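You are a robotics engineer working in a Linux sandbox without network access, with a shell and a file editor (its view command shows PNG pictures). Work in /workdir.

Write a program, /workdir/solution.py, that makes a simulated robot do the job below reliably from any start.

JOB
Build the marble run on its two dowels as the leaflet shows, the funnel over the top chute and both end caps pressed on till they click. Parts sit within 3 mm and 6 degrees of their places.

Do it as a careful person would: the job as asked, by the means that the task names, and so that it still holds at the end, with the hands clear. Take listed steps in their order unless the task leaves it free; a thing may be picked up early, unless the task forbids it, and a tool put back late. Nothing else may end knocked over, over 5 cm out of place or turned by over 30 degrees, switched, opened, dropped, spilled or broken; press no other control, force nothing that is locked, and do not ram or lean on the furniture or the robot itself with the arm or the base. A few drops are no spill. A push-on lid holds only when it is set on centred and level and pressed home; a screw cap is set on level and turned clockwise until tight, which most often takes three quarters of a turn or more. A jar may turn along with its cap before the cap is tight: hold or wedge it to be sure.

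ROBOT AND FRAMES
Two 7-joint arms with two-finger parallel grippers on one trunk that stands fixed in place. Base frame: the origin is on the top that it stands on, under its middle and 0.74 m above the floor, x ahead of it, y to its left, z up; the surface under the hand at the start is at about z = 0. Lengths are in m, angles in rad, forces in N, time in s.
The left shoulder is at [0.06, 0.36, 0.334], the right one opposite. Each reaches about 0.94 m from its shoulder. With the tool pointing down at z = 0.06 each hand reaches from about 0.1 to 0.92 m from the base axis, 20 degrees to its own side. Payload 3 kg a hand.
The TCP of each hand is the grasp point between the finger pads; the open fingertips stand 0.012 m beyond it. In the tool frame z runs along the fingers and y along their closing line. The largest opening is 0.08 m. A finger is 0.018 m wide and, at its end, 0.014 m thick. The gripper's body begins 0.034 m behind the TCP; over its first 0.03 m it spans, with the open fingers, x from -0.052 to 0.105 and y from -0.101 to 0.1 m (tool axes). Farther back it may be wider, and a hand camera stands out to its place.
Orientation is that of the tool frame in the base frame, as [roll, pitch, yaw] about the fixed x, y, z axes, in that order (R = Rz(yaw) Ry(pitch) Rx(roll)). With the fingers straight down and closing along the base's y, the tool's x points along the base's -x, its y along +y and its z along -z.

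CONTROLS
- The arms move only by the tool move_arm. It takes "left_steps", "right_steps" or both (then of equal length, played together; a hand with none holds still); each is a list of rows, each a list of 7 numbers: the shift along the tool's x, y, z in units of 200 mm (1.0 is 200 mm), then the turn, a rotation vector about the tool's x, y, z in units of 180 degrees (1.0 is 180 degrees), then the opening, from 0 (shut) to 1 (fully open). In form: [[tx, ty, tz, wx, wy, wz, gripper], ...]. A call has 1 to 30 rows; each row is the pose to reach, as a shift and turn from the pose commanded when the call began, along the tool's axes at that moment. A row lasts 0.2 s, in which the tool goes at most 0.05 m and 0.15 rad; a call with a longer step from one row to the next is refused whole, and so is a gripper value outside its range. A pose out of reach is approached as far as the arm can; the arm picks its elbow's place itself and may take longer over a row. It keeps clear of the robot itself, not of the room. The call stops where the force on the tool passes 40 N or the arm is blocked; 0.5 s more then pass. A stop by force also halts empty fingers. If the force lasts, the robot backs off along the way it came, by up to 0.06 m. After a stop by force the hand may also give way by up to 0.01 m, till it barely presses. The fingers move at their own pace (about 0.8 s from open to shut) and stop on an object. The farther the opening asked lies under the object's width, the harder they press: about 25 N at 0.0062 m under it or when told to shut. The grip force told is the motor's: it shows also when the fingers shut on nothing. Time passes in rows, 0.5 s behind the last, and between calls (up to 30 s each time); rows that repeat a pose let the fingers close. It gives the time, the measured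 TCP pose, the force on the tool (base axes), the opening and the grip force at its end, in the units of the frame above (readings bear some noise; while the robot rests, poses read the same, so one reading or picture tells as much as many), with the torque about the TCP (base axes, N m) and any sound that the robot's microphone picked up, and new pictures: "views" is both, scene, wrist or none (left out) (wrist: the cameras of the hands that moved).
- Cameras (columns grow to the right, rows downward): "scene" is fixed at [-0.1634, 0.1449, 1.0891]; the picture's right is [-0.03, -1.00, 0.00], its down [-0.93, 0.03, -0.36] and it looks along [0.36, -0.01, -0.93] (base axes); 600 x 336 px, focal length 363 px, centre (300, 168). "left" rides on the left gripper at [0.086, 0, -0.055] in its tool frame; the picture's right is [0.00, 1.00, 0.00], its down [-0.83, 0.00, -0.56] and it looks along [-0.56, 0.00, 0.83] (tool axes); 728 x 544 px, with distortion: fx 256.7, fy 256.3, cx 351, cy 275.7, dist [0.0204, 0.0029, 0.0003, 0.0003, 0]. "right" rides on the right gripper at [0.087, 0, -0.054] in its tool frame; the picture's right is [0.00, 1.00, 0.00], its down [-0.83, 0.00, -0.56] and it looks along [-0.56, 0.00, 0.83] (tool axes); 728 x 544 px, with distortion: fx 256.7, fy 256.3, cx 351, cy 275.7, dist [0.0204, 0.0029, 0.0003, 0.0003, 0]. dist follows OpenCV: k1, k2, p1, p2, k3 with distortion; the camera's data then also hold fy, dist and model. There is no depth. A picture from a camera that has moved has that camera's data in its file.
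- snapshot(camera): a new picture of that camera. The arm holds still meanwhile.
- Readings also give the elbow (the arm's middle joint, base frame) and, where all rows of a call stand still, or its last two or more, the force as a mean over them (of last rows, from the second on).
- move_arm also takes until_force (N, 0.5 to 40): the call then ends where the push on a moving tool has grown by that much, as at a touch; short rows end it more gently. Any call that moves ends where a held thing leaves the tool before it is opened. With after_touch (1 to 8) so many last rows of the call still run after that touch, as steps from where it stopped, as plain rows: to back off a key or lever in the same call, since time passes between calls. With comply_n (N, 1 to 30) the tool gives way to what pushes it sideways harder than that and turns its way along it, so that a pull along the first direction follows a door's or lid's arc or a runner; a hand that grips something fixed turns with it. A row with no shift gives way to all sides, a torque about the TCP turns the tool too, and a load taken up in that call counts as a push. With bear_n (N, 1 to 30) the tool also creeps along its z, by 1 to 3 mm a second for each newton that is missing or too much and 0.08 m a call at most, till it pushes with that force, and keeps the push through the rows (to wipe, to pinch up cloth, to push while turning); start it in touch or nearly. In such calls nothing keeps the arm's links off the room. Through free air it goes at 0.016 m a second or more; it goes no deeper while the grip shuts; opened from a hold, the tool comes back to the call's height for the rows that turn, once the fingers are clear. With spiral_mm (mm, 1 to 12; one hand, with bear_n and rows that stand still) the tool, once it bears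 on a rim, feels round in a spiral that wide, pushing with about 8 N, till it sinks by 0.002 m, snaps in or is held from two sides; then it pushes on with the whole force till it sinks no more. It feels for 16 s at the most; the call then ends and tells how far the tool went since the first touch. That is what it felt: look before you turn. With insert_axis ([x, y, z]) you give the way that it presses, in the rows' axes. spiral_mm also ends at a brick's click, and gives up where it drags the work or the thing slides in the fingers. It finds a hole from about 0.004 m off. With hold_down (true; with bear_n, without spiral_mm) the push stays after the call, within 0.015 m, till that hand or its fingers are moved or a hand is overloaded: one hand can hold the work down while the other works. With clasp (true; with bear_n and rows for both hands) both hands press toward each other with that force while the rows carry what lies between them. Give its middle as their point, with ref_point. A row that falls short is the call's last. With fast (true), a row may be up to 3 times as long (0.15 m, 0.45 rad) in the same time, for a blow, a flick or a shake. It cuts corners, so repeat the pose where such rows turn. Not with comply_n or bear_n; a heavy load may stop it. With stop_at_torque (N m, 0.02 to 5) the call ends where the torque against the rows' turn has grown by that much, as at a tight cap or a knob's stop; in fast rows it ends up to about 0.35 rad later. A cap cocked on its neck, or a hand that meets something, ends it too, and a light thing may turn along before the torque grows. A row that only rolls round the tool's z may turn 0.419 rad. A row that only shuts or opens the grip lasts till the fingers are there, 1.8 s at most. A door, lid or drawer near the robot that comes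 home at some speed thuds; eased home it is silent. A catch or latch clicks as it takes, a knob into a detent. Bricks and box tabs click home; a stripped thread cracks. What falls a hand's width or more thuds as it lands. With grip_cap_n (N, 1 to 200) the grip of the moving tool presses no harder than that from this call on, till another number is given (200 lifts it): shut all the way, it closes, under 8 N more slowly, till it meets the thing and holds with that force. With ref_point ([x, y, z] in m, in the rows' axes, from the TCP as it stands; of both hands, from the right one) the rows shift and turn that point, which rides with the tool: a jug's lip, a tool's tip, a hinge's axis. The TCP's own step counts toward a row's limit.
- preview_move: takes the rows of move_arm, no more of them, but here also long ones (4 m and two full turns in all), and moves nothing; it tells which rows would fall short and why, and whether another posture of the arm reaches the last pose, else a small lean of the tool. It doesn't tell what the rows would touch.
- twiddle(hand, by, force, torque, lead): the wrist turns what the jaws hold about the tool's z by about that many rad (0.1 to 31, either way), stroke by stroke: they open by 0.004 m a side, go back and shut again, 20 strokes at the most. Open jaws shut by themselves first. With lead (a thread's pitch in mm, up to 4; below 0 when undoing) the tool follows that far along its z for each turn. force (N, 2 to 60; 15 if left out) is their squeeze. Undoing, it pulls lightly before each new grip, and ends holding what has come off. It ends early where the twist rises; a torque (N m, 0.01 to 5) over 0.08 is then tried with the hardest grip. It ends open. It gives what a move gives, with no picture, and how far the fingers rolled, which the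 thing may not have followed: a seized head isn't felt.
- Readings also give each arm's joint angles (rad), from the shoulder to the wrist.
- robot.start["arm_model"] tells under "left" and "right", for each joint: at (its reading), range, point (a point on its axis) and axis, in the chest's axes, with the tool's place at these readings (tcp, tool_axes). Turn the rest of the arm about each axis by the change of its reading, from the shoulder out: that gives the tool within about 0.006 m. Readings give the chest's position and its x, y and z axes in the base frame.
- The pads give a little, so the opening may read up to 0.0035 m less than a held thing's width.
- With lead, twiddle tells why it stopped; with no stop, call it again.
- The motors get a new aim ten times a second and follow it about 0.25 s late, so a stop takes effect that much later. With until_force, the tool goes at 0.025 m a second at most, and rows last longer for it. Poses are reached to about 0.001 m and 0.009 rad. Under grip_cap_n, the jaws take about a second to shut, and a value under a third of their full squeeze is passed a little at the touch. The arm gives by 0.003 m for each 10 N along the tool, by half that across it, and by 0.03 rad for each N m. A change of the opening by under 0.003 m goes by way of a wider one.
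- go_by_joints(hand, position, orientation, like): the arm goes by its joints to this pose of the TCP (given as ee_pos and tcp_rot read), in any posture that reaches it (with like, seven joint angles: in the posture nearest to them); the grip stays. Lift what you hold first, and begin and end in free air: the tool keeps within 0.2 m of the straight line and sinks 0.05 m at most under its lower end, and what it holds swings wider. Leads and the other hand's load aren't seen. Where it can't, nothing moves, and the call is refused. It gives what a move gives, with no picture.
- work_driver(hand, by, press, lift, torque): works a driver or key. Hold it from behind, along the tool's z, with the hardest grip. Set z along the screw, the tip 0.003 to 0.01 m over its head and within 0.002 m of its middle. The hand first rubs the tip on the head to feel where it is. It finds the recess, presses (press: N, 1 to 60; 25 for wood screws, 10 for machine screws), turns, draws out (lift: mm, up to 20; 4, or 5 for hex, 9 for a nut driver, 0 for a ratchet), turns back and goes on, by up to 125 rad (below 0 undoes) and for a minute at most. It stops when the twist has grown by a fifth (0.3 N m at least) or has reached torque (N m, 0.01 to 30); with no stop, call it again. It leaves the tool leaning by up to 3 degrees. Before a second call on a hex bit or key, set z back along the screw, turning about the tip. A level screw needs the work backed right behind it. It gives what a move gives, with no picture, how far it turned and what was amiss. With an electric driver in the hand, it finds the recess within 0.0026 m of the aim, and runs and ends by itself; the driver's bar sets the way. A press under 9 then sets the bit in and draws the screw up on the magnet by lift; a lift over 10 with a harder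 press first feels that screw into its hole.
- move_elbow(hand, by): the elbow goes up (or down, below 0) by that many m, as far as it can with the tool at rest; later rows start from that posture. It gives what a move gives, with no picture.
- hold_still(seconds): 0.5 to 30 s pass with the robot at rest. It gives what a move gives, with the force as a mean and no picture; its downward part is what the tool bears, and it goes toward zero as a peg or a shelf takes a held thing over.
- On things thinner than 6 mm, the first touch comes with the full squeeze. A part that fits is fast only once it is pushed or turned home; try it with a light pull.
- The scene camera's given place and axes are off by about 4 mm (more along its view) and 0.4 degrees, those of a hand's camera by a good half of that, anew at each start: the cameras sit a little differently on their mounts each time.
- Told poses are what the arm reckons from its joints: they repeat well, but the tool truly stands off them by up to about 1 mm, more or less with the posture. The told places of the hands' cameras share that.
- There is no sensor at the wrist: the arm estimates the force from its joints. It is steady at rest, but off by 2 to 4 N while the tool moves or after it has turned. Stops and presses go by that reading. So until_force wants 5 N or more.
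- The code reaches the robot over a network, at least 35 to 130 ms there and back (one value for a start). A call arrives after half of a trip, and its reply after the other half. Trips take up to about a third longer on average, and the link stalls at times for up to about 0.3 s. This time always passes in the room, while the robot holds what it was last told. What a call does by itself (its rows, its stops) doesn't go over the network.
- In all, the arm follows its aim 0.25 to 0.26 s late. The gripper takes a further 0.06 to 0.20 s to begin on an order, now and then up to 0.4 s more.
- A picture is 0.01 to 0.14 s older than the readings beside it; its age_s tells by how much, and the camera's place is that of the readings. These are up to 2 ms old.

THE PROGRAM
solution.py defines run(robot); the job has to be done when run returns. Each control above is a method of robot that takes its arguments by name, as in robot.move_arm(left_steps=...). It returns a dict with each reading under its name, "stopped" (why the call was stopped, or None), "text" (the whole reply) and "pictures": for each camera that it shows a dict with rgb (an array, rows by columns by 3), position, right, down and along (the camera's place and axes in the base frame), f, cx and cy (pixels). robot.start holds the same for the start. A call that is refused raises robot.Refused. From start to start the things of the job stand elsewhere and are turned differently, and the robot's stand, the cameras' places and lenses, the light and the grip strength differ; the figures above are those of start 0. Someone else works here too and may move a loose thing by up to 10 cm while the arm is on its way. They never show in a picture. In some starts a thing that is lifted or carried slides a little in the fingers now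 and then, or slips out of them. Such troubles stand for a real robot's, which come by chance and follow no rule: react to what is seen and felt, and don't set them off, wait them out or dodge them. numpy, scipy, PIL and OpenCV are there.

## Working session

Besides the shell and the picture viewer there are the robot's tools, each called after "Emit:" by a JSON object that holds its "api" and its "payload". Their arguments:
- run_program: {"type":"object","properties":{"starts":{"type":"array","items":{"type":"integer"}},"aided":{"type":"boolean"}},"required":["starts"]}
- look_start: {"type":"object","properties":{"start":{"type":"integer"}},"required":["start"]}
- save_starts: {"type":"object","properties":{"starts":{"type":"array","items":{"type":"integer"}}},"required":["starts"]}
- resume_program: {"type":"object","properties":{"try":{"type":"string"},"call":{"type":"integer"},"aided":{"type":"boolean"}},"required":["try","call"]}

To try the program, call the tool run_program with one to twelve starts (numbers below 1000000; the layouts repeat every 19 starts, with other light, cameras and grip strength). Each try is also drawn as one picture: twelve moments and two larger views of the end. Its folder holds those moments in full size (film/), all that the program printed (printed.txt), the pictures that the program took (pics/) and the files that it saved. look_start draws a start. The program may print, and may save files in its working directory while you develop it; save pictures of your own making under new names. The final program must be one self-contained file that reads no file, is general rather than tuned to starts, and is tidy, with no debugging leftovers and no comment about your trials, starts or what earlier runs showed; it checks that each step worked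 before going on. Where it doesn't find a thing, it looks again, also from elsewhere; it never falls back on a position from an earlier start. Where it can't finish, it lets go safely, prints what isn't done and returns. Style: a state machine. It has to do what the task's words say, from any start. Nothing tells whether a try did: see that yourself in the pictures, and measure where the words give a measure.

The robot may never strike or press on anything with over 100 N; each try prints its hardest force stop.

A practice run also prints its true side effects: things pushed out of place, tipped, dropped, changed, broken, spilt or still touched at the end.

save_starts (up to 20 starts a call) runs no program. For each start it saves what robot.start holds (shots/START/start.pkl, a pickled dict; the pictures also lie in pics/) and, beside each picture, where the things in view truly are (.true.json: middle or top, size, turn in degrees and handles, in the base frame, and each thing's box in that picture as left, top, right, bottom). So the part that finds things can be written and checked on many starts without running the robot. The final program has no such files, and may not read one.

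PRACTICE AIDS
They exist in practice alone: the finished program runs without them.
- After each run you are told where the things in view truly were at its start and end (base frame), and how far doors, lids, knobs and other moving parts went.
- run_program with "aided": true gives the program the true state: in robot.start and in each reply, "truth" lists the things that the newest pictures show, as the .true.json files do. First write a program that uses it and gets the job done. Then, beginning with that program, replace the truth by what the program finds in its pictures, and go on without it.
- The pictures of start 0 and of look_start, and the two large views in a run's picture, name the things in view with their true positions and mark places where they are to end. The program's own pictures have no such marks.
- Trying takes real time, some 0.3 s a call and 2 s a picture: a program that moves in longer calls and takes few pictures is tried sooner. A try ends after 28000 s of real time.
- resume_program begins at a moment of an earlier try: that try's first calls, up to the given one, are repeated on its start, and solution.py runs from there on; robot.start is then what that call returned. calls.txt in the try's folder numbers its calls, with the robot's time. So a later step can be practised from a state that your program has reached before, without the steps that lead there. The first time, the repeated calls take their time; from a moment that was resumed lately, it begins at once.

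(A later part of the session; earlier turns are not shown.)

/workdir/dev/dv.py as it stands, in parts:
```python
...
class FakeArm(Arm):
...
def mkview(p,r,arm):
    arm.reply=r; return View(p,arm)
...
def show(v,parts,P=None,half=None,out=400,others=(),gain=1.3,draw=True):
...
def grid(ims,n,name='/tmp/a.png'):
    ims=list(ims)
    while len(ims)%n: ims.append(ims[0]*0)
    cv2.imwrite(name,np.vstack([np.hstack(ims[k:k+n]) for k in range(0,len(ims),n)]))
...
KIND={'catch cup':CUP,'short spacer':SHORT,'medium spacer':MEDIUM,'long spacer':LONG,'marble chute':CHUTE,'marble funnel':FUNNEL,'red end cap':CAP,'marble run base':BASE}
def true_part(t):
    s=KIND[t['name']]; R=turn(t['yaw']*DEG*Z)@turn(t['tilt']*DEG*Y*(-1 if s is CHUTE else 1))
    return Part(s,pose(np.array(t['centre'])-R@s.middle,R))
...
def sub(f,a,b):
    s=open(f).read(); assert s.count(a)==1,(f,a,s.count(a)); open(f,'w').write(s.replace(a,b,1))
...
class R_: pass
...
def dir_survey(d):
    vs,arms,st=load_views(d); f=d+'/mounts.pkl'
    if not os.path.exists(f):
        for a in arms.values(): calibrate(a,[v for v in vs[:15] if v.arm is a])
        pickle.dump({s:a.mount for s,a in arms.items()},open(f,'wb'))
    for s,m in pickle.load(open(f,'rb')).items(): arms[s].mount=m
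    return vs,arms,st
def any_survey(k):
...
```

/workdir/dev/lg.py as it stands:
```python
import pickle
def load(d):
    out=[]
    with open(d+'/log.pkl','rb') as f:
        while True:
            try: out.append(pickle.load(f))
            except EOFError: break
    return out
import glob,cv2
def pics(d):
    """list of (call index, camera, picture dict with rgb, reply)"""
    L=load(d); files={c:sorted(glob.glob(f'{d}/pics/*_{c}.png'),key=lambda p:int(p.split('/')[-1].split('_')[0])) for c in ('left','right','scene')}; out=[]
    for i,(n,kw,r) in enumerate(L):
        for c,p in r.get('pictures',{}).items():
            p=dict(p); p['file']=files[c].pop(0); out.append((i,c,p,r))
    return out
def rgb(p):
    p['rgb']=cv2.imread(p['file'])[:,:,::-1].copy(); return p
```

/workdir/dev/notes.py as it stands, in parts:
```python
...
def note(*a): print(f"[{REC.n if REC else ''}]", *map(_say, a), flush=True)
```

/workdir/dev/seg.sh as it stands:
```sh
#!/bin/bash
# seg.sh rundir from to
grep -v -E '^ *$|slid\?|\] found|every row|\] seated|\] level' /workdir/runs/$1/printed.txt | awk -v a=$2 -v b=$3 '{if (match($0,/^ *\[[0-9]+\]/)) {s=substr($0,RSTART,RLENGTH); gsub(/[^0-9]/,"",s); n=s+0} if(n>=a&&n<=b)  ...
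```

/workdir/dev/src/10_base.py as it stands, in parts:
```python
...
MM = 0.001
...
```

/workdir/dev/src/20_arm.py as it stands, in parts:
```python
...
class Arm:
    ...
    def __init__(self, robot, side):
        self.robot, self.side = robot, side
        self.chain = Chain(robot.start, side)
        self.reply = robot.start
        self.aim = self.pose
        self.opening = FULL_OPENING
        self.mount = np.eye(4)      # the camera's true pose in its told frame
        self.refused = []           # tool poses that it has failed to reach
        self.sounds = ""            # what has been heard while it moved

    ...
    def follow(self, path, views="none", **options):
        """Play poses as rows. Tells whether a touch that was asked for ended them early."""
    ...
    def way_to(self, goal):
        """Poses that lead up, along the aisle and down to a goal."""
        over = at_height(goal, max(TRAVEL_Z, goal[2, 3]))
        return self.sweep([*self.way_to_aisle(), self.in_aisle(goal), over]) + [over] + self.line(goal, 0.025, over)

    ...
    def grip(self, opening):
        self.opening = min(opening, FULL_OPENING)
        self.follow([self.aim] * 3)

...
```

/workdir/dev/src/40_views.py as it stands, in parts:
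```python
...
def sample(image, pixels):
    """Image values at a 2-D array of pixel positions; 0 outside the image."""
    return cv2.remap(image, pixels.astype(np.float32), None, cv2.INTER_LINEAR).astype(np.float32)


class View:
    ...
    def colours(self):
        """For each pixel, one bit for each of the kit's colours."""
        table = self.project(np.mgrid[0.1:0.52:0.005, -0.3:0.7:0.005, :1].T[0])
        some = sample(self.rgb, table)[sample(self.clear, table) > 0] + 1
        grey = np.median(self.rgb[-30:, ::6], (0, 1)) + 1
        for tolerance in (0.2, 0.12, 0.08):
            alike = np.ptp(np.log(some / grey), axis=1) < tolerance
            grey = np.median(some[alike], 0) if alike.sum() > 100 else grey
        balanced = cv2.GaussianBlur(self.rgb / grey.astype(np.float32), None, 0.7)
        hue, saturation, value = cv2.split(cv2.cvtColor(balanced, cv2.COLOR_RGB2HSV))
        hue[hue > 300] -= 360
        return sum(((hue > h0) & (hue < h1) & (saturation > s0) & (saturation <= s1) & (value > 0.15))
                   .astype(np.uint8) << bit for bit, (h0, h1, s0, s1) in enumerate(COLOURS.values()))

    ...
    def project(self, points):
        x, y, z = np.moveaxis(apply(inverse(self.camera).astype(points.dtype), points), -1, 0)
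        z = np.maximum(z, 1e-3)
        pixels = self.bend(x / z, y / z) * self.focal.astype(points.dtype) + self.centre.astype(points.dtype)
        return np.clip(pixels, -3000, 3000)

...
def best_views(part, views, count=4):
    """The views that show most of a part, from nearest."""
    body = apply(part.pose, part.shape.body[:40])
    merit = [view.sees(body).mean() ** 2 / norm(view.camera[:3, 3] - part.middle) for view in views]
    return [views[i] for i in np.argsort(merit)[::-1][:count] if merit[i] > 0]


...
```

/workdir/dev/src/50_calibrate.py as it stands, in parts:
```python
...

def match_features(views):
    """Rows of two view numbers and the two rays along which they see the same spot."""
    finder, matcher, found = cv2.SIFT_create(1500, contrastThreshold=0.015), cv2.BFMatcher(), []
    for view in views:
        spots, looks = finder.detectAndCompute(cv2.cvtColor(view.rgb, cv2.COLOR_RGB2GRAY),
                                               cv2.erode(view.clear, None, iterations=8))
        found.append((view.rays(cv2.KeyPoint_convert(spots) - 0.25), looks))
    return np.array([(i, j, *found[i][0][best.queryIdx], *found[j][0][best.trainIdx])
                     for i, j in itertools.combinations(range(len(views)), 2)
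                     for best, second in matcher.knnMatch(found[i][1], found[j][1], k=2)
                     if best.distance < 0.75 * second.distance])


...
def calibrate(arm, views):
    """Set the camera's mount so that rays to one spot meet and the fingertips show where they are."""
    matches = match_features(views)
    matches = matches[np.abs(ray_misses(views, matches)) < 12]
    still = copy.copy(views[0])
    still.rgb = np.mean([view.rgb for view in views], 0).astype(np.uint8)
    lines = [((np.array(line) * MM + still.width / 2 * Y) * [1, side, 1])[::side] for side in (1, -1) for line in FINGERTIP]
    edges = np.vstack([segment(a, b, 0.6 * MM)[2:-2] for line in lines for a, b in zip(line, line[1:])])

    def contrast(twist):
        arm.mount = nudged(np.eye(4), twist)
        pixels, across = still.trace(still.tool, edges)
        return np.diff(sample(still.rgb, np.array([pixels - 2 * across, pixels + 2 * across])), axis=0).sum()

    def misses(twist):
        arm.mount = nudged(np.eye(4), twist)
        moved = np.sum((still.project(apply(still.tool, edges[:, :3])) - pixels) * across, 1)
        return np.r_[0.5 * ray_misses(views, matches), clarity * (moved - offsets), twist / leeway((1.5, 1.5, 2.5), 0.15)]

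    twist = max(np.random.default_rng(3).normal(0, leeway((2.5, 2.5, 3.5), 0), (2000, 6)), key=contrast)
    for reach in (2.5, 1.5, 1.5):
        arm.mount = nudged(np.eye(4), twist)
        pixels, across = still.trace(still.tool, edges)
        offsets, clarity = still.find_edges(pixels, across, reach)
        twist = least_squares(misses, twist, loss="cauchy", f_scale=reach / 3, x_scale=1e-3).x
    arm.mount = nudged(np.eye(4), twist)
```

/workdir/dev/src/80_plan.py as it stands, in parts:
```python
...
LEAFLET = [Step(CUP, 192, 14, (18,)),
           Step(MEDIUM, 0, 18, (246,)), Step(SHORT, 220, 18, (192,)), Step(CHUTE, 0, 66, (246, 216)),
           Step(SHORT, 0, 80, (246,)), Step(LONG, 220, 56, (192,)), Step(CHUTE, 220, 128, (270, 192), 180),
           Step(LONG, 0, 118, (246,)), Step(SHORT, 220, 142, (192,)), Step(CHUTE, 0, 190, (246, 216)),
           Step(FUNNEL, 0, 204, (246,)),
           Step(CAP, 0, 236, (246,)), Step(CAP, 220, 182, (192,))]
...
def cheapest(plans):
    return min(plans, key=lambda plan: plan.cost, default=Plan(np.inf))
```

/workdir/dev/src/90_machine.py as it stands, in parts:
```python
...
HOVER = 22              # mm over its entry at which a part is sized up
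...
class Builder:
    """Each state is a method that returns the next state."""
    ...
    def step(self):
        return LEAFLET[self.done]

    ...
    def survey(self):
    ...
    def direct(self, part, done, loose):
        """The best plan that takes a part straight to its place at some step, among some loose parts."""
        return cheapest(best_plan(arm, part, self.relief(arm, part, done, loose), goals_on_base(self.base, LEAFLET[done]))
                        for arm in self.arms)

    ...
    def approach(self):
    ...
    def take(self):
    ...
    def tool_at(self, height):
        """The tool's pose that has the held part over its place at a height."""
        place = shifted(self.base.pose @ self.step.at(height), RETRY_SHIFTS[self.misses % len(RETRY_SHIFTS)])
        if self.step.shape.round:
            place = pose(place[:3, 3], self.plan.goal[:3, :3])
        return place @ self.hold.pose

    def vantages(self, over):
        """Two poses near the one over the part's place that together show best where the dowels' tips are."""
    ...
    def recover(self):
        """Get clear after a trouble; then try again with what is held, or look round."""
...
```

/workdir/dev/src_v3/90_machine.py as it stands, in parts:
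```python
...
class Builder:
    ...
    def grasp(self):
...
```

```bash
cd /workdir/dev; cp -r src src_v4; python - <<'E'
from dv import sub
sub('src/40_views.py','''        table = self.project(np.mgrid[0.1:0.52:0.005, -0.3:0.7:0.005, :1].T[0])
        some = sample(self.rgb, table)[sample(self.clear, table) > 0] + 1
        grey = np.median(self.rgb[-30:, ::6], (0, 1)) + 1
        for tolerance in (0.2, 0.12, 0.08):
            alike = np.ptp(np.log(some / grey), axis=1) < tolerance
            grey = np.median(some[alike], 0) if alike.sum() > 100 else grey
        balanced = cv2.GaussianBlur(self.rgb / grey.astype(np.float32), None, 0.7)
''','''        balanced = cv2.GaussianBlur(self.rgb / self.arm.grey, None, 0.7)
''')
sub('src/50_calibrate.py','''def match_features(views):''','''def table_grey(views):
    """The colour in which a camera shows the table, which is about as neutral as the hand."""
    table = np.mgrid[0.1:0.52:0.005, -0.3:0.7:0.005, :1].T[0]
    some = np.vstack([sample(view.rgb, pixels)[sample(view.clear, pixels) > 0] + 1
                      for view in views for pixels in [view.project(table)]])
    grey = np.median([view.rgb[-30:, ::6] for view in views], (0, 1, 2)) + 1
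    for tolerance in (0.2, 0.12, 0.08):
        alike = np.ptp(np.log(some / grey), axis=1) < tolerance
        grey = np.median(some[alike], 0) if alike.sum() > 100 else grey
    return np.float32(grey)


def match_features(views):''')
sub('src/50_calibrate.py','''    matches = match_features(views)
''','''    arm.grey = table_grey(views)
    matches = match_features(views)
''')
sub('src/20_arm.py','''        self.refused = []  ''','''        self.grey = None            # the colour in which the camera shows a neutral grey
        self.refused = []  ''')
sub('dv.py','''    for s,m in pickle.load(open(f,'rb')).items(): arms[s].mount=m
    return vs,arms,st''','''    for s,m in pickle.load(open(f,'rb')).items(): arms[s].mount=m; arms[s].grey=table_grey([v for v in vs[:15] if v.arm is arms[s]])
    return vs,arms,st''')
s=open('dv.py').read()
s+='''
def _cal(d,P,arms):
    f=d+'/mounts3.pkl'
    if not os.path.exists(f):
        vs=[mkview(lg.rgb(dict(p)),r,arms[c]) for i,c,p,r in P[:15]]
        for a in arms.values(): calibrate(a,[v for v in vs if v.arm is a])
        pickle.dump({s:(a.mount,a.grey) for s,a in arms.items()},open(f,'wb'))
    for s,(m,g) in pickle.load(open(f,'rb')).items(): arms[s].mount=m; arms[s].grey=g
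def view_at(d,call):
    d=f'{_here}/../runs/{d}'; L=lg.load(d); P=[x for x in lg.pics(d) if x[1]!='scene' and x[0]>0]; arms={s:FakeArm(s,L[0][2]) for s in('left','right')}
    _cal(d,P,arms); out=[]
    for i,c,p,r in P:
        if (i in call if hasattr(call,'__iter__') else i==call):
            v=mkview(lg.rgb(p),r,arms[c]); v.call=i; v.truth=[true_part(t) for t in r.get('truth') or [] if t['name'] in KIND]; out.append(v)
    return out if hasattr(call,'__iter__') else out[0]
def survey_at(d,end=None,done=0,n=15):
    """a Builder and the views of the survey that ended at a call"""
    d=f'{_here}/../runs/{os.path.basename(d)}'; L=lg.load(d); P=[x for x in lg.pics(d) if x[1]!='scene' and x[0]>0]; r=R_(); r.start=L[0][2]; b=Builder(r); arms={a.side:a for a in b.arms}
    _cal(d,P,arms); end=end or P[14][0]
    vs=[]; T={}
    for i,c,p,r in [x for x in P if x[0]<=end][-n:]:
        v=mkview(lg.rgb(p),r,arms[c]); v.call=i; vs.append(v)
        for t in r.get('truth') or []:
            if 'centre' in t: T[t['name'],tuple(t['centre'])]=t
    b.things=[dict(t,centre=np.array(t['centre'])) for t in T.values()]; b.truth=[t for t in b.things if t['name'] in KIND]; b.n=end; b.done=done; b.surveys=2; globals()['REC']=b
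    return b,vs
'''
open('dv.py','w').write(s)
E
python - <<'E'
from dv import *
for d in ['019_start68','019_start64','019_start72']:
    b,vs=survey_at(d); print(d,[a.grey for a in b.arms])
E
W=220 ./seg.sh 019_start68 150 215 | head -50
```

```text
019_start68 [array([135., 138., 159.], dtype=float32), array([169., 151., 162.], dtype=float32)]
019_start64 [array([163., 148., 150.], dtype=float32), array([147., 137., 140.], dtype=float32)]
019_start72 [array([132., 120., 130.], dtype=float32), array([159., 150., 164.], dtype=float32)]
[150] entry -0.13 [-0.1 -0.  -0.1] [ 0.6  2.  -0.4]
[151] down 0.07 [0.1 0.2 0.1] [1.  0.6 0.9]
  [152] move_arm heard: thud
[153] verify short spacer [364.1 453.8  92.3] [  0.    0.  -90.1] sc 0.57 <err [ 0.1 -1.2  0.3] y76 t0>
[153] STEP 5  right long spacer cost 0.2 w20 pick [220 189  58] yaw 310 pitch 0 grasp [ 0  0 58] yaw 0 pitch -0 to [364 234 229] yaw 300 pitch -0
[161] close long spacer [219.9 189.7  35.2] [ -0.   0. -50.] sc 0.92 <err [-0.1 -0.3 -0.8] y-48 t0> [-0.2  0.4 -0.5]
[163] at pick [-0.1 -0.9  0.1] 28.00
[164] grip 19.60 [ 0.7 -0.2  0.3]
[167] in hand long spacer [364.1 233.8 251.7] [  0.3   0.  -60.3] sc 0.76 <err [ 0.1 -0.2 -0.3] y-58 t0> [0.4 0.2 0.8] [0.2 0.  0. ] 19.60
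[167] retarget 0.08
[167] base base [365.5 343.9 123.4] [ -0.1  -0.1 -90.1] sc 0.52 <err [ 0.5 -1.1  0.4] y-90 t0> [ 0.8 -0.6 -0.6]
[171] entry -0.21 [-0.1 -0.1 -0.2] [-1.8  0.7 -0.2]
[172] down -0.11 [-0.4  0.1 -0.1] [-0.2  0.2 -0.4]
  [173] move_arm heard: thud
[174] verify long spacer [365.6 233.8  91.7] [ -0.    0.2 -90.1] sc 0.70 <err [ 0.6 -1.2 -0.3] y-59 t0>
[174] STEP 6  left chute cost 10.9 w4 pick [270 628  43] yaw 164 pitch -20 grasp [117 -12   7] yaw 360 pitch -20 to [378 351 135] yaw 90 pitch -20
[182] close chute [273.2 615.6  33.9] [ -0.1   0.  164.4] sc 0.66 <err [ 0.2 -0.4 -0.1] y164 t0> [-0.6  1.2 -0.4]
[184] at pick [ 0.1 -0.1 -0. ] 9.80
[185] grip 2.40 [-1.  -0.9 -0.1]
[189] in hand chute [475.4 344.3 288.5] [ 0.  -0.9 89.7] sc 0.69 <err [-0.6 -0.7 -1.5] y90 t0> [ 0.3  0.  -3.4] [ 0.1 -1.  -0.2] 2.40
[189] retarget 1.85
[189] base base [364.  344.1 122.8] [ -0.   -0.3 -89.9] sc 0.57 <err [ 0.  -0.9 -0.2] y-90 t0> [-2.  -0.5 -1.3]
[193] entry 0.38 [-0.2  0.3  0.4] [-0.1  0.  -1. ]
[194] in hand chute [363.8 345.3 261.1] [ 0.2 -0.2 90.1] sc 0.65 <err [-0.2 -0.7 -1.9] y90 t1> [ 0.2  0.2 -0.9] [ 0.  -0.2 -0. ] 2.40
[197] entry 0.04 [ 0.1 -0.1  0. ] [ 0.9  0.3 -2.1]
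[198] in hand chute [363.9 344.4 183.1] [ 0.1  0.2 90.1] sc 0.62 <err [-0.1 -0.6 -1.9] y90 t1> [-0.2  0.4 -0.3] [ 0.1 -0.  -0.1] 2.40
[199] down -0.08 [-0.1 -0.2 -0.1] [ 0.4 -0.5 -1.1]
[201] verify chute [364.5 344.4 124.6] [ 0.   0.  90.1] sc 0.60 <err [-0.5  0.4 -1.4] y90 t0>
[201] STEP 7  right long spacer cost 2.9 w20 pick [195 290  58] yaw 330 pitch 37 grasp [ 0  0 58] yaw 0 pitch 37 to [364 455 282] yaw 270 pitch 37
[210] close long spacer [195.  290.6  34.9] [ -0.   -0.5 -30. ] sc 0.91 <err [-0.  -0.4 -1.1] y-90 t0> [ 0.1  0.8 -1.4]
[212] at pick [ 0.3  0.1 -0.3] 27.60
[213] grip 18.90 [-1.1  1.3 -2.1]
```

```bash
cd /workdir/runs; grep -l -E "left the tool|has slipped" 0*/printed.txt | while read f; do echo $f $(grep -m3 -E "left the tool|has slipped" $f | cut -c1-90 | tr '\n' '|'); done; ls -d 01[2-9]* | wc -l; cd ../dev; W=200 ./seg.sh 019_start72 15 70 | head -40
```

```text
012_start21/printed.txt [37] move_arm stopped in row 3 (left hand): the held thing left the tool; the commanded |<run_path>.Trouble: stopped in row 3 (left hand): the held thing left the tool; the comman|
017_start46/printed.txt [357] move_arm heard: thud | stopped in row 21 (left hand): the held thing left the tool|Trouble: stopped in row 21 (left hand): the held thing left the tool; the commanded pose i|
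019_start72/printed.txt [43] move_arm heard: thud | stopped in row 9 (left hand): the held thing left the tool; |Trouble: stopped in row 9 (left hand): the held thing left the tool; the commanded pose is|
41
[28] STEP 0  left cup cost 6.5 w30 pick [191  91  20] yaw 100 pitch -21 grasp [-2  0 20] yaw 0 pitch -21 to [364 -35  35] yaw 308 pitch -21
[36] close cup [191.2  93.2   9.4] [ -0.1  -0.2 100. ] sc 0.51 <err [0.2 0.2 0.4] y-117 t0> [ 0.1  0.6 -0.1]
[38] at pick [-0.2  0.4 -0.3] 38.00
[39] grip 28.90 [-2.3  1.6 -0.8]
  [43] move_arm heard: thud | stopped in row 9 (left hand): the held thing left the tool
Trouble: stopped in row 9 (left hand): the held thing left the tool
Trouble: no way to take the cup
Trouble: no way to take the cup
Trouble: no way to take the cup
Trouble: no way to take the cup
Trouble: no way to take the cup
Trouble: no way to take the cup
Not done: cup, medium spacer, short spacer, chute, short spacer, long spacer, chute, long spacer, short spacer, chute, funnel, end cap, end cap
real 858 cpu 127
```

```bash
cd /workdir/dev; grep "found cup" ../runs/019_start72/printed.txt | cut -c1-150; python - <<'E'
from dv import *
import dv
L=[x[0] for x in lg.pics('../runs/019_start72') if x[1]!='scene' and x[0]>0]; print(L[:50])
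b,vs=survey_at('019_start72',L[30]); t=[t for t in b.truth if 'cup' in t['name']]; print(t)
p=true_part(t[0]); grid([show(v,[p],half=.05,out=330,draw=False) for v in best_views(p,vs,6)],3)
E
```

```text
[28] found cup [191.1  92.6   9.5] [ 0.2 -0.  -0. ] sc 0.63 <err [ 0.1 -0.4  0.5] y-117 t0>
[72] found cup [406.7  19.9  22.2] [177.4  86.6  88.7] sc 0.32 <err [ 0.7 -2.1 -4.8] y-165 t0>
[99] found cup [407.2  23.9  23.3] [-175.2   83.6  -92.6] sc 0.32 <err [ 1.2  1.9 -3.7] y-165 t0>
[126] found cup [410.5  21.4  20.4] [ 1.1 89.4  0.2] sc 0.32 <err [ 4.5 -0.6 -6.6] y-165 t0>
[153] found cup [407.5  21.7  22.6] [177.7  84.  146.5] sc 0.30 <err [ 1.5 -0.3 -4.4] y-165 t0>
[180] found cup [406.3  20.5  22.7] [-179.    84.5   88. ] sc 0.31 <err [ 0.3 -1.5 -4.3] y-165 t0>
[207] found cup [406.3  21.9  24.5] [-176.1   82.4  133.6] sc 0.30 <err [ 0.3 -0.1 -2.5] y-165 t0>
[6, 7, 8, 9, 10, 12, 13, 19, 21, 22, 23, 24, 25, 26, 28, 36, 43, 50, 51, 52, 53, 54, 56, 57, 63, 65, 66, 67, 68, 69, 70, 72, 76, 78, 79, 80, 81, 82, 83, 85, 90, 92, 93, 94, 96, 97, 98, 103, 105, 106]
[{'name': 'catch cup', 'centre': array([0.41, 0.02, 0.03]), 'size': [0.03, 0.03, 0.018], 'yaw': -165.0, 'tilt': 0, 'foot_top_z': [0.018, 0.036]}]
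```

View /tmp/a.png

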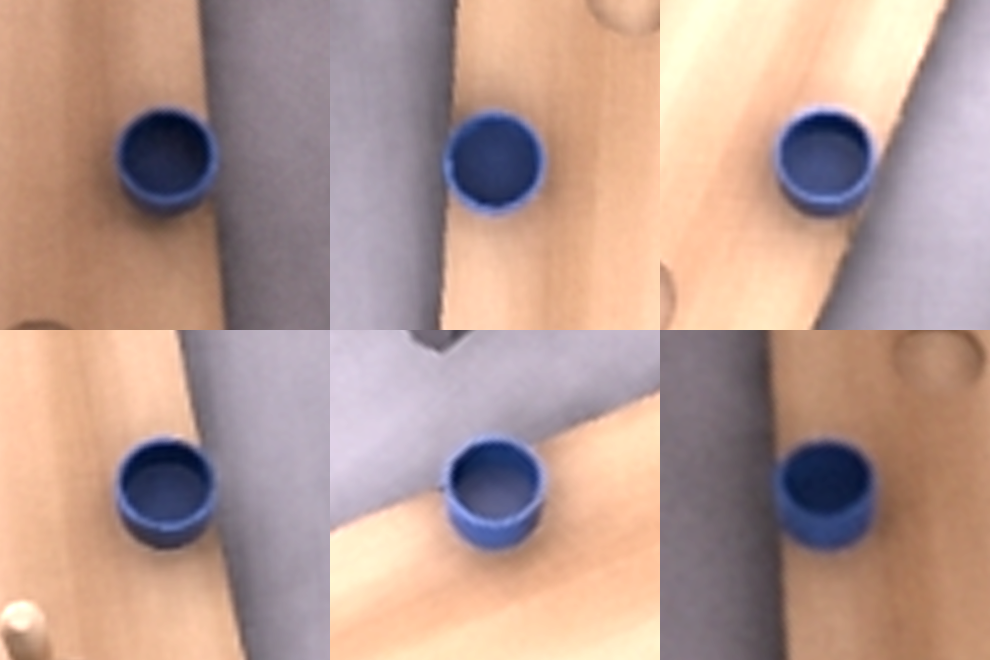

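```bash
cd /workdir/dev; cat exp.sh; cat > exp_drop.py <<'E'


def run(robot):
    b = Builder(robot); rnd = np.random.default_rng(int(abs(robot.start['pictures']['scene']['position'][0]) * 1e6))
    k = rnd.choice([0, 0, 3, 4, 6]); state = b.begin
    while state and not (b.done >= k and state == b.choose):
        try: state = state()
        except (Trouble, robot.Refused) as trouble:
            print("Trouble:", trouble.args[0]); b.setbacks += 1
            state = b.give_up if b.setbacks > 3 else (*trouble.args[1:], b.recover)[0]
    if not state: return
    b.take_stock = lambda views: note("SURVEY END", k)
    n = 0
    for number in rnd.permutation(range(k, 13))[:8]:
        plan = cheapest(b.direct(p, number, b.loose) for p in b.loose if p.shape is LEAFLET[number].shape)
        if not plan: continue
        b.plan, b.final = plan, True
        try:
            b.approach(); b.take(); b.done = number
            path = b.arm.way_to(b.vantages(b.tool_at(b.step.entries[0] + HOVER))[0]); b.done = k
            cut = rnd.integers(2, len(path)); arm = b.arm
            if cut > 6: arm.follow(path[:cut - 6])
            rows = arm.rows(path[max(cut - 6, 0):cut])[arm.side + '_steps']; arm.opening = plan.grasp.opening
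            rows += arm.rows(path[cut:cut + 3])[arm.side + '_steps']
            arm.reply = robot.move_arm(**{arm.side + '_steps': rows}, views='none'); arm.aim = arm.pose
            note("DROP", plan.part.shape.name, arm.aim[:3, 3] / MM)
        except (Trouble, robot.Refused) as trouble:
            print("Trouble:", trouble.args[0]); b.done = k
        b.hold = None; b.loose.remove(plan.part); n += 1
        with suppress(Trouble):
            b.arm.grip(0.05); b.recover()
            if n % 4 == 0: b.survey()
    if n % 4: b.survey()
E
./exp.sh exp_drop.py
```

```text
#!/bin/sh
cd /workdir/dev; cat src/*.py $1 notes.py rec.py > ../solution.py; python -m py_compile ../solution.py && echo built
built
```

Emit:
{"api": "run_program", "payload": {"starts": [61,62,63,69,70,71,75,76,77,78], "aided": true}}

```text
start 61: the program ran to its end; ended at 766 s after 265 calls; force stops 0; side effects: none; picture: runs/020_start61/film.png
truly, at the start (base frame, m): catch cup middle [0.266, 0.018, 0.009], turned -37.0 degrees; short spacer middle [0.307, -0.22, 0.016], turned -79.0 degrees; medium spacer middle [0.196, -0.242, 0.024], turned -110.0 degrees; marble chute middle [0.361, 0.343, 0.034], turned -168.0 degrees; short spacer middle [0.143, -0.223, 0.012], turned 177.0 degrees; long spacer middle [0.488, -0.083, 0.036], turned -155.0 degrees; marble chute middle [0.371, 0.296, 0.034], turned -168.0 degrees; short spacer middle [0.47, -0.027, 0.012], turned -138.0 degrees; long spacer middle [0.287, -0.137, 0.04], turned -176.0 degrees; marble chute middle [0.185, 0.194, 0.013], turned 85.0 degrees; marble funnel middle [0.2, -0.131, 0.014], turned -56.0 degrees; red end cap middle [0.25, 0.148, 0.007], turned 153.0 degrees; red end cap middle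 [0.152, -0.04, 0.007], turned -68.0 degrees; marble run leaflet middle [0.629, 0.045, 0.133], turned -90.0 degrees; marble run base middle [0.365, 0.045, 0.123], turned -90.0 degrees; chute rest middle [0.371, 0.296, 0.022], turned -78.0 degrees
truly, at the end (base frame, m): catch cup middle [0.366, -0.037, 0.023], turned 26.0 degrees; short spacer middle [0.315, -0.225, 0.016], turned -73.0 degrees; medium spacer middle [0.365, 0.155, 0.042], turned -54.0 degrees; marble chute middle [0.328, -0.082, 0.03], turned 127.0 degrees; short spacer middle [0.207, -0.208, 0.009], turned 176.0 degrees; long spacer middle [0.488, -0.083, 0.036], turned -155.0 degrees; marble chute middle [0.371, 0.296, 0.034], turned -168.0 degrees; short spacer middle [0.366, -0.065, 0.03], turned -142.0 degrees; long spacer middle [0.372, -0.085, 0.054], turned -165.0 degrees; marble chute middle [0.276, 0.188, 0.033], turned 77.0 degrees; marble funnel middle [0.203, 0.162, 0.015], turned -80.0 degrees; red end cap middle [0.25, 0.145, 0.007], turned 154.0 degrees; red end cap middle [0.375, 0.198, 0.014], turned -137.0 degrees; marble run base middle [0.365, 0.045, 0.123], turned -90.0 degrees; chute rest middle [0.371, 0.296, 0.022], turned -78.0 degrees; marble run leaflet middle [0.629, 0.045, 0.133], turned -90.0 degrees

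start 62: the program ran to its end; ended at 865 s after 315 calls; force stops 0; side effects: none; picture: runs/020_start62/film.png
truly, at the start (base frame, m): catch cup middle [0.173, -0.153, 0.009], turned 109.0 degrees; short spacer middle [0.276, -0.143, 0.012], turned 91.0 degrees; medium spacer middle [0.271, -0.102, 0.024], turned 92.0 degrees; marble chute middle [0.397, 0.377, 0.013], turned -180.0 degrees; short spacer middle [0.567, -0.247, 0.012], turned 20.0 degrees; long spacer middle [0.445, -0.148, 0.036], turned 18.0 degrees; marble chute middle [0.365, 0.235, 0.034], turned -180.0 degrees; short spacer middle [0.478, -0.305, 0.012], turned 81.0 degrees; long spacer middle [0.488, -0.072, 0.036], turned -86.0 degrees; marble chute middle [0.365, 0.187, 0.034], turned -180.0 degrees; marble funnel middle [0.265, -0.223, 0.023], turned -96.0 degrees; red end cap middle [0.258, 0.032, 0.007], turned -73.0 degrees; red end cap middle [0.187, -0.026, 0.007], turned 167.0 degrees; marble run leaflet middle [0.621, 0.006, 0.133], turned -90.0 degrees; marble run base middle [0.365, -0.005, 0.123], turned -90.0 degrees; spacer rack middle [0.365, -0.235, 0.015], turned -90.0 degrees
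truly, at the end (base frame, m): catch cup middle [0.366, -0.087, 0.023], turned -126.0 degrees; short spacer middle [0.366, -0.115, 0.03], turned 98.0 degrees; medium spacer middle [0.365, 0.104, 0.042], turned 113.0 degrees; marble chute middle [0.397, 0.356, 0.013], turned -176.0 degrees; short spacer middle [0.514, -0.167, 0.009], turned 90.0 degrees; long spacer middle [0.431, 0.092, 0.023], turned 44.0 degrees; marble chute middle [0.365, -0.006, 0.064], turned -90.0 degrees; short spacer middle [0.365, 0.104, 0.092], turned 127.0 degrees; long spacer middle [0.366, -0.116, 0.092], turned -101.0 degrees; marble chute middle [0.442, 0.166, 0.02], turned 123.0 degrees; marble funnel middle [0.326, -0.31, 0.016], turned 55.0 degrees; red end cap middle [0.367, 0.026, 0.08], turned -70.0 degrees; red end cap middle [0.366, 0.177, 0.013], turned 123.0 degrees; marble run base middle [0.365, -0.005, 0.123], turned -90.0 degrees; chute rest middle [0.365, 0.235, 0.022], turned -90.0 degrees; marble run leaflet middle [0.621, 0.006, 0.133], turned -90.0 degrees

start 63: the program ran to its end; ended at 550 s after 195 calls; force stops 0; side effects: none; picture: runs/020_start63/film.png
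truly, at the start (base frame, m): catch cup middle [0.262, 0.01, 0.009], turned 92.0 degrees; short spacer middle [0.23, -0.217, 0.016], turned 129.0 degrees; medium spacer middle [0.396, -0.265, 0.024], turned -103.0 degrees; marble chute middle [0.276, 0.426, 0.015], turned -8.0 degrees; short spacer middle [0.483, -0.068, 0.012], turned 134.0 degrees; long spacer middle [0.31, -0.195, 0.04], turned 76.0 degrees; marble chute middle [0.31, 0.325, 0.034], turned -174.0 degrees; short spacer middle [0.472, 0.007, 0.012], turned -163.0 degrees; long spacer middle [0.296, -0.128, 0.04], turned 175.0 degrees; marble chute middle [0.315, 0.278, 0.034], turned -174.0 degrees; marble funnel middle [0.232, -0.101, 0.016], turned 97.0 degrees; red end cap middle [0.479, 0.092, 0.007], turned 82.0 degrees; red end cap middle [0.197, 0.04, 0.007], turned 122.0 degrees; marble run leaflet middle [0.619, 0.052, 0.133], turned -90.0 degrees; marble run base middle [0.365, 0.045, 0.123], turned -90.0 degrees; chute rest middle [0.31, 0.325, 0.022], turned -84.0 degrees
truly, at the end (base frame, m): catch cup middle [0.245, -0.021, 0.009], turned 93.0 degrees; short spacer middle [0.23, -0.216, 0.016], turned 130.0 degrees; medium spacer middle [0.396, -0.265, 0.024], turned -103.0 degrees; marble chute middle [0.276, 0.426, 0.015], turned -8.0 degrees; short spacer middle [0.225, -0.039, 0.009], turned -50.0 degrees; long spacer middle [0.393, -0.044, 0.054], turned 113.0 degrees; marble chute middle [0.31, 0.326, 0.034], turned -174.0 degrees; short spacer middle [0.44, 0.035, 0.012], turned 16.0 degrees; long spacer middle [0.364, -0.122, 0.046], turned -174.0 degrees; marble chute middle [0.3, 0.312, 0.048], turned -82.0 degrees; marble funnel middle [0.228, -0.101, 0.016],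 turned 108.0 degrees; red end cap middle [0.479, 0.092, 0.007], turned 82.0 degrees; red end cap middle [0.252, 0.014, 0.014], turned 38.0 degrees; marble run base middle [0.365, 0.045, 0.123], turned -90.0 degrees; chute rest middle [0.31, 0.325, 0.022], turned -84.0 degrees; marble run leaflet middle [0.619, 0.052, 0.133], turned -90.0 degrees

start 69: the program ran to its end; ended at 633 s after 213 calls; force stops 0; side effects: none; picture: runs/020_start69/film.png
truly, at the start (base frame, m): catch cup middle [0.123, 0.021, 0.009], turned 95.0 degrees; short spacer middle [0.177, -0.035, 0.012], turned 120.0 degrees; medium spacer middle [0.488, -0.012, 0.024], turned -8.0 degrees; marble chute middle [0.366, 0.331, 0.034], turned -177.0 degrees; short spacer middle [0.239, -0.025, 0.012], turned 57.0 degrees; long spacer middle [0.268, -0.243, 0.04], turned 44.0 degrees; marble chute middle [0.368, 0.283, 0.034], turned -177.0 degrees; short spacer middle [0.243, 0.018, 0.012], turned -155.0 degrees; long spacer middle [0.113, -0.135, 0.036], turned 162.0 degrees; marble chute middle [0.371, 0.235, 0.034], turned -177.0 degrees; marble funnel middle [0.453, -0.164, 0.021], turned 8.0 degrees; red end cap middle [0.252, 0.116, 0.007], turned 34.0 degrees; red end cap middle [0.24, -0.095, 0.007], turned 98.0 degrees; marble run leaflet middle [0.624, 0.058, 0.133], turned -89.0 degrees; marble run base middle [0.365, 0.045, 0.123], turned -90.0 degrees; spacer rack middle [0.361, -0.195, 0.015], turned -89.0 degrees
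truly, at the end (base frame, m): catch cup middle [0.123, 0.021, 0.009], turned 95.0 degrees; short spacer middle [0.177, -0.035, 0.012], turned 120.0 degrees; medium spacer middle [0.488, -0.013, 0.024], turned -10.0 degrees; marble chute middle [0.36, 0.308, 0.049], turned 165.0 degrees; short spacer middle [0.239, -0.025, 0.012], turned 65.0 degrees; long spacer middle [0.377, -0.24, 0.046], turned 68.0 degrees; marble chute middle [0.369, 0.283, 0.034], turned -177.0 degrees; short spacer middle [0.243, 0.018, 0.012], turned -151.0 degrees; long spacer middle [0.113, -0.135, 0.036], turned 162.0 degrees; marble chute middle [0.371, 0.234, 0.034], turned -177.0 degrees; marble funnel middle [0.439, -0.197, 0.03], turned 33.0 degrees; red end cap middle [0.252, 0.116, 0.007], turned 34.0 degrees; red end cap middle [0.362, 0.098, 0.025], turned 121.0 degrees; marble run base middle [0.365, 0.045, 0.123], turned -90.0 degrees; chute rest middle [0.369, 0.283, 0.022], turned -87.0 degrees; marble run leaflet middle [0.624, 0.058, 0.133], turned -89.0 degrees

start 70: the program ran to its end; ended at 605 s after 209 calls; force stops 0; side effects: none; picture: runs/020_start70/film.png
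truly, at the start (base frame, m): catch cup middle [0.117, 0.013, 0.009], turned 143.0 degrees; short spacer middle [0.478, 0.004, 0.012], turned 72.0 degrees; medium spacer middle [0.461, 0.114, 0.024], turned 137.0 degrees; marble chute middle [0.323, 0.361, 0.034], turned -164.0 degrees; short spacer middle [0.273, 0.022, 0.012], turned 38.0 degrees; long spacer middle [0.372, -0.265, 0.036], turned -70.0 degrees; marble chute middle [0.337, 0.315, 0.034], turned -164.0 degrees; short spacer middle [0.468, -0.088, 0.012], turned -54.0 degrees; long spacer middle [0.276, -0.138, 0.04], turned 68.0 degrees; marble chute middle [0.35, 0.269, 0.034], turned -164.0 degrees; marble funnel middle [0.3, -0.228, 0.016], turned 57.0 degrees; red end cap middle [0.22, 0.137, 0.007], turned 31.0 degrees; red end cap middle [0.22, 0.035, 0.007], turned 45.0 degrees; marble run leaflet middle [0.625, 0.057, 0.133], turned -90.0 degrees; marble run base middle [0.365, 0.045, 0.123], turned -90.0 degrees; chute rest middle [0.337, 0.315, 0.022], turned -74.0 degrees
truly, at the end (base frame, m): catch cup middle [0.342, -0.035, 0.027], turned -171.0 degrees; short spacer middle [0.445, -0.123, 0.009], turned 90.0 degrees; medium spacer middle [0.462, 0.115, 0.024], turned 135.0 degrees; marble chute middle [0.323, 0.361, 0.034], turned -164.0 degrees; short spacer middle [0.404, -0.085, 0.03], turned 4.0 degrees; long spacer middle [0.472, 0.069, 0.009], turned -90.0 degrees; marble chute middle [0.337, 0.315, 0.034], turned -164.0 degrees; short spacer middle [0.468, -0.088, 0.012], turned -54.0 degrees; long spacer middle [0.37, -0.118, 0.036], turned 86.0 degrees; marble chute middle [0.35, 0.269, 0.034], turned -164.0 degrees; marble funnel middle [0.3, -0.228, 0.016], turned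 57.0 degrees; red end cap middle [0.32, 0.216, 0.007], turned 90.0 degrees; red end cap middle [0.259, 0.052, 0.007], turned 45.0 degrees; long rail middle [0.365, -0.343, 0.027], turned 0.0 degrees; end rail middle [0.365, -0.411, 0.02], turned 0.0 degrees; end rail middle [0.365, -0.377, 0.02], turned 0.0 degrees

start 71: the program ran to its end; ended at 834 s after 306 calls; force stops 0; side effects: none; picture: runs/020_start71/film.png
truly, at the start (base frame, m): catch cup middle [0.18, 0.108, 0.009], turned 71.0 degrees; medium spacer middle [0.45, -0.024, 0.024], turned -80.0 degrees; marble chute middle [0.335, 0.296, 0.034], turned 168.0 degrees; long spacer middle [0.583, -0.296, 0.036], turned -29.0 degrees; marble chute middle [0.326, 0.249, 0.034], turned 168.0 degrees; short spacer middle [0.47, -0.076, 0.012], turned 74.0 degrees; long spacer middle [0.481, -0.159, 0.036], turned -143.0 degrees; marble chute middle [0.316, 0.202, 0.034], turned 168.0 degrees; marble funnel middle [0.286, -0.241, 0.023], turned -50.0 degrees; red end cap middle [0.132, 0.031, 0.007], turned 169.0 degrees; red end cap middle [0.257, -0.043, 0.007], turned 150.0 degrees; marble run leaflet middle [0.629, -0.005, 0.133], turned -90.0 degrees; marble run base middle [0.365, -0.005, 0.123], turned -90.0 degrees; chute rest middle [0.326, 0.249, 0.022], turned -102.0 degrees; spacer rack middle [0.365, -0.235, 0.015], turned -90.0 degrees
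truly, at the end (base frame, m): catch cup middle [0.366, -0.087, 0.023], turned 173.0 degrees; short spacer middle [0.365, 0.104, 0.092], turned 102.0 degrees; medium spacer middle [0.365, 0.105, 0.042], turned -76.0 degrees; marble chute middle [0.347, 0.154, 0.021], turned 168.0 degrees; short spacer middle [0.102, -0.137, 0.009], turned -135.0 degrees; long spacer middle [0.584, -0.296, 0.036], turned -28.0 degrees; marble chute middle [0.365, -0.005, 0.064], turned -90.0 degrees; short spacer middle [0.365, -0.115, 0.03], turned 64.0 degrees; long spacer middle [0.365, -0.116, 0.092], turned -147.0 degrees; marble chute middle [0.318, 0.211, 0.039], turned 165.0 degrees; marble funnel middle [0.365, -0.251, 0.025], turned -48.0 degrees; red end cap middle [0.131, 0.032, 0.007], turned 168.0 degrees; red end cap middle [0.362, -0.068, 0.067], turned 146.0 degrees; marble run base middle [0.365, -0.005, 0.123], turned -90.0 degrees; chute rest middle [0.326, 0.249, 0.022], turned -102.0 degrees; marble run leaflet middle [0.629, -0.005, 0.133], turned -90.0 degrees

start 75: the program ran to its end; ended at 499 s after 186 calls; force stops 0; side effects: none; picture: runs/020_start75/film.png
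truly, at the start (base frame, m): catch cup middle [0.273, 0.184, 0.009], turned 80.0 degrees; short spacer middle [0.415, -0.269, 0.012], turned 122.0 degrees; medium spacer middle [0.551, -0.218, 0.024], turned -132.0 degrees; marble chute middle [0.283, 0.401, 0.015], turned 168.0 degrees; short spacer middle [0.324, -0.184, 0.016], turned 126.0 degrees; long spacer middle [0.232, -0.252, 0.036], turned 158.0 degrees; marble chute middle [0.375, 0.316, 0.034], turned -170.0 degrees; short spacer middle [0.482, 0.02, 0.012], turned -145.0 degrees; long spacer middle [0.394, -0.118, 0.036], turned 86.0 degrees; marble chute middle [0.192, 0.162, 0.013], turned 89.0 degrees; marble funnel middle [0.25, -0.172, 0.018], turned -77.0 degrees; red end cap middle [0.252, 0.094, 0.007], turned -124.0 degrees; red end cap middle [0.267, -0.007, 0.007], turned 165.0 degrees; marble run leaflet middle [0.629, 0.045, 0.133], turned -90.0 degrees; chute rest middle [0.375, 0.316, 0.022], turned -80.0 degrees; marble run base middle [0.365, 0.045, 0.123], turned -90.0 degrees
truly, at the end (base frame, m): catch cup middle [0.264, 0.186, 0.009], turned 80.0 degrees; short spacer middle [0.347, -0.189, 0.019], turned 86.0 degrees; medium spacer middle [0.485, 0.156, 0.009], turned 144.0 degrees; marble chute middle [0.283, 0.401, 0.015], turned 168.0 degrees; short spacer middle [0.324, -0.185, 0.016], turned 119.0 degrees; long spacer middle [0.282, -0.265, 0.009], turned 56.0 degrees; marble chute middle [0.223, 0.162, 0.013], turned -92.0 degrees; short spacer middle [0.482, 0.02, 0.012], turned -145.0 degrees; long spacer middle [0.394, -0.118, 0.036], turned 86.0 degrees; marble chute middle [0.19, 0.162, 0.013], turned 90.0 degrees; marble funnel middle [0.222, 0.116, 0.03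], turned -77.0 degrees; red end cap middle [0.252, 0.094, 0.007], turned -124.0 degrees; red end cap middle [0.267, -0.007, 0.007], turned 165.0 degrees; long rail middle [0.365, -0.343, 0.027], turned 0.0 degrees; end rail middle [0.365, -0.411, 0.02], turned 0.0 degrees; end rail middle [0.365, -0.377, 0.02], turned 0.0 degrees

start 76: the program ran to its end; ended at 877 s after 307 calls; force stops 2, the hardest at 40 N; side effects: none; picture: runs/020_start76/film.png
truly, at the start (base frame, m): catch cup middle [0.094, -0.013, 0.009], turned 116.0 degrees; short spacer middle [0.266, -0.015, 0.012], turned -46.0 degrees; medium spacer middle [0.196, 0.07, 0.024], turned 163.0 degrees; marble chute middle [0.412, 0.471, 0.013], turned -12.0 degrees; short spacer middle [0.502, -0.029, 0.012], turned 148.0 degrees; long spacer middle [0.598, -0.151, 0.036], turned -106.0 degrees; marble chute middle [0.369, 0.335, 0.034], turned -173.0 degrees; short spacer middle [0.224, 0.147, 0.012], turned 57.0 degrees; long spacer middle [0.587, -0.21, 0.036], turned -59.0 degrees; marble chute middle [0.375, 0.287, 0.034], turned -173.0 degrees; marble funnel middle [0.246, -0.156, 0.018], turned -53.0 degrees; red end cap middle [0.477, 0.12, 0.007], turned 174.0 degrees; red end cap middle [0.467, 0.05, 0.007], turned 144.0 degrees; marble run leaflet middle [0.629, 0.095, 0.133], turned -90.0 degrees; marble run base middle [0.365, 0.095, 0.123], turned -90.0 degrees; spacer rack middle [0.365, -0.135, 0.015], turned -90.0 degrees
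truly, at the end (base frame, m): catch cup middle [0.366, 0.013, 0.023], turned 137.0 degrees; short spacer middle [0.267, -0.015, 0.012], turned -47.0 degrees; medium spacer middle [0.365, 0.205, 0.042], turned 153.0 degrees; marble chute middle [0.365, 0.095, 0.064], turned -90.0 degrees; short spacer middle [0.521, -0.137, 0.009], turned 56.0 degrees; long spacer middle [0.598, -0.151, 0.036], turned -106.0 degrees; marble chute middle [0.402, 0.302, 0.029], turned 107.0 degrees; short spacer middle [0.365, -0.015, 0.03], turned 31.0 degrees; long spacer middle [0.458, -0.04, 0.009], turned -133.0 degrees; marble chute middle [0.386, 0.254, 0.014], turned -176.0 degrees; marble funnel middle [0.423, 0.05, 0.037], turned -21.0 degrees; red end cap middle [0.477, 0.12, 0.007], turned 174.0 degrees; red end cap middle [0.46, 0.054, 0.007], turned 18.0 degrees; end rail middle [0.365, -0.361, 0.02], turned 0.0 degrees; end rail middle [0.365, -0.327, 0.02], turned 0.0 degrees; long rail middle [0.365, -0.293, 0.027], turned 0.0 degrees

start 77: the program ran to its end; ended at 357 s after 118 calls; force stops 0; side effects: none; picture: runs/020_start77/film.png
truly, at the start (base frame, m): catch cup middle [0.253, 0.066, 0.009], turned 34.0 degrees; short spacer middle [0.47, -0.003, 0.012], turned -109.0 degrees; medium spacer middle [0.278, -0.101, 0.024], turned -56.0 degrees; marble chute middle [0.446, 0.381, 0.013], turned 3.0 degrees; short spacer middle [0.561, -0.216, 0.009], turned 41.0 degrees; long spacer middle [0.572, -0.194, 0.036], turned -51.0 degrees; marble chute middle [0.38, 0.272, 0.034], turned -180.0 degrees; short spacer middle [0.13, -0.098, 0.012], turned 94.0 degrees; long spacer middle [0.341, -0.269, 0.036], turned 90.0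 degrees; marble chute middle [0.38, 0.224, 0.034], turned -180.0 degrees; marble funnel middle [0.222, -0.218, 0.016], turned -140.0 degrees; red end cap middle [0.461, 0.068, 0.007], turned 101.0 degrees; red end cap middle [0.239, 0.146, 0.007], turned 159.0 degrees; marble run leaflet middle [0.622, 0.095, 0.133], turned -90.0 degrees; marble run base middle [0.365, 0.045, 0.123], turned -90.0 degrees; chute rest middle [0.38, 0.272, 0.022], turned -90.0 degrees
truly, at the end (base frame, m): catch cup middle [0.365, -0.037, 0.023], turned -98.0 degrees; short spacer middle [0.365, -0.066, 0.03], turned -119.0 degrees; medium spacer middle [0.364, 0.155, 0.042], turned -21.0 degrees; marble chute middle [0.446, 0.381, 0.013], turned 3.0 degrees; short spacer middle [0.561, -0.216, 0.009], turned 41.0 degrees; long spacer middle [0.572, -0.194, 0.036], turned -51.0 degrees; marble chute middle [0.196, -0.016, 0.013], turned -90.0 degrees; short spacer middle [0.13, -0.098, 0.012], turned 94.0 degrees; long spacer middle [0.341, -0.269, 0.036], turned 90.0 degrees; marble chute middle [0.38, 0.224, 0.034], turned -180.0 degrees; marble funnel middle [0.222, -0.218, 0.016], turned -140.0 degrees; red end cap middle [0.461, 0.068, 0.007], turned 101.0 degrees; red end cap middle [0.239, 0.146, 0.007], turned 159.0 degrees

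start 78: the program ran to its end; ended at 628 s after 206 calls; force stops 0; side effects: none; picture: runs/020_start78/film.png
truly, at the start (base frame, m): catch cup middle [0.226, 0.089, 0.009], turned -26.0 degrees; short spacer middle [0.478, 0.063, 0.012], turned 104.0 degrees; medium spacer middle [0.435, -0.13, 0.024], turned 90.0 degrees; marble chute middle [0.306, 0.385, 0.017], turned -6.0 degrees; short spacer middle [0.474, 0.166, 0.012], turned -139.0 degrees; long spacer middle [0.287, -0.165, 0.04], turned 151.0 degrees; marble chute middle [0.358, 0.304, 0.034], turned -164.0 degrees; short spacer middle [0.486, 0.115, 0.012], turned -126.0 degrees; long spacer middle [0.484, -0.077, 0.036], turned 172.0 degrees; marble chute middle [0.371, 0.258, 0.034], turned -164.0 degrees; marble funnel middle [0.129, -0.065, 0.014], turned -141.0 degrees; red end cap middle [0.469, 0.016, 0.007], turned -172.0 degrees; red end cap middle [0.259, 0.023, 0.007], turned 60.0 degrees; marble run leaflet middle [0.623, 0.051, 0.133], turned -91.0 degrees; marble run base middle [0.365, 0.045, 0.123], turned -90.0 degrees; chute rest middle [0.358, 0.304, 0.022], turned -74.0 degrees
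truly, at the end (base frame, m): catch cup middle [0.365, -0.038, 0.023], turned -169.0 degrees; medium spacer middle [0.397, -0.124, 0.009], turned 88.0 degrees; marble chute middle [0.306, 0.385, 0.017], turned -6.0 degrees; short spacer middle [0.483, 0.169, 0.012], turned -137.0 degrees; long spacer middle [0.325, -0.145, 0.019], turned -88.0 degrees; marble chute middle [0.458, 0.131, 0.029], turned -84.0 degrees; short spacer middle [0.486, 0.115, 0.012], turned -126.0 degrees; long spacer middle [0.484, -0.077, 0.036], turned 172.0 degrees; marble chute middle [0.293, -0.074, 0.027], turned 101.0 degrees; marble funnel middle [0.129, -0.065, 0.014], turned -141.0 degrees; red end cap middle [0.469, 0.016, 0.007], turned -172.0 degrees; red end cap middle [0.363, 0.13, 0.025], turned 102.0 degrees; long rail middle [0.365, -0.343, 0.027], turned 0.0 degrees; end rail middle [0.365, -0.411, 0.02], turned 0.0 degrees; end rail middle [0.365, -0.377, 0.02], turned 0.0 degrees; long rail middle [0.365, -0.309, 0.027], turned 0.0 degrees
```

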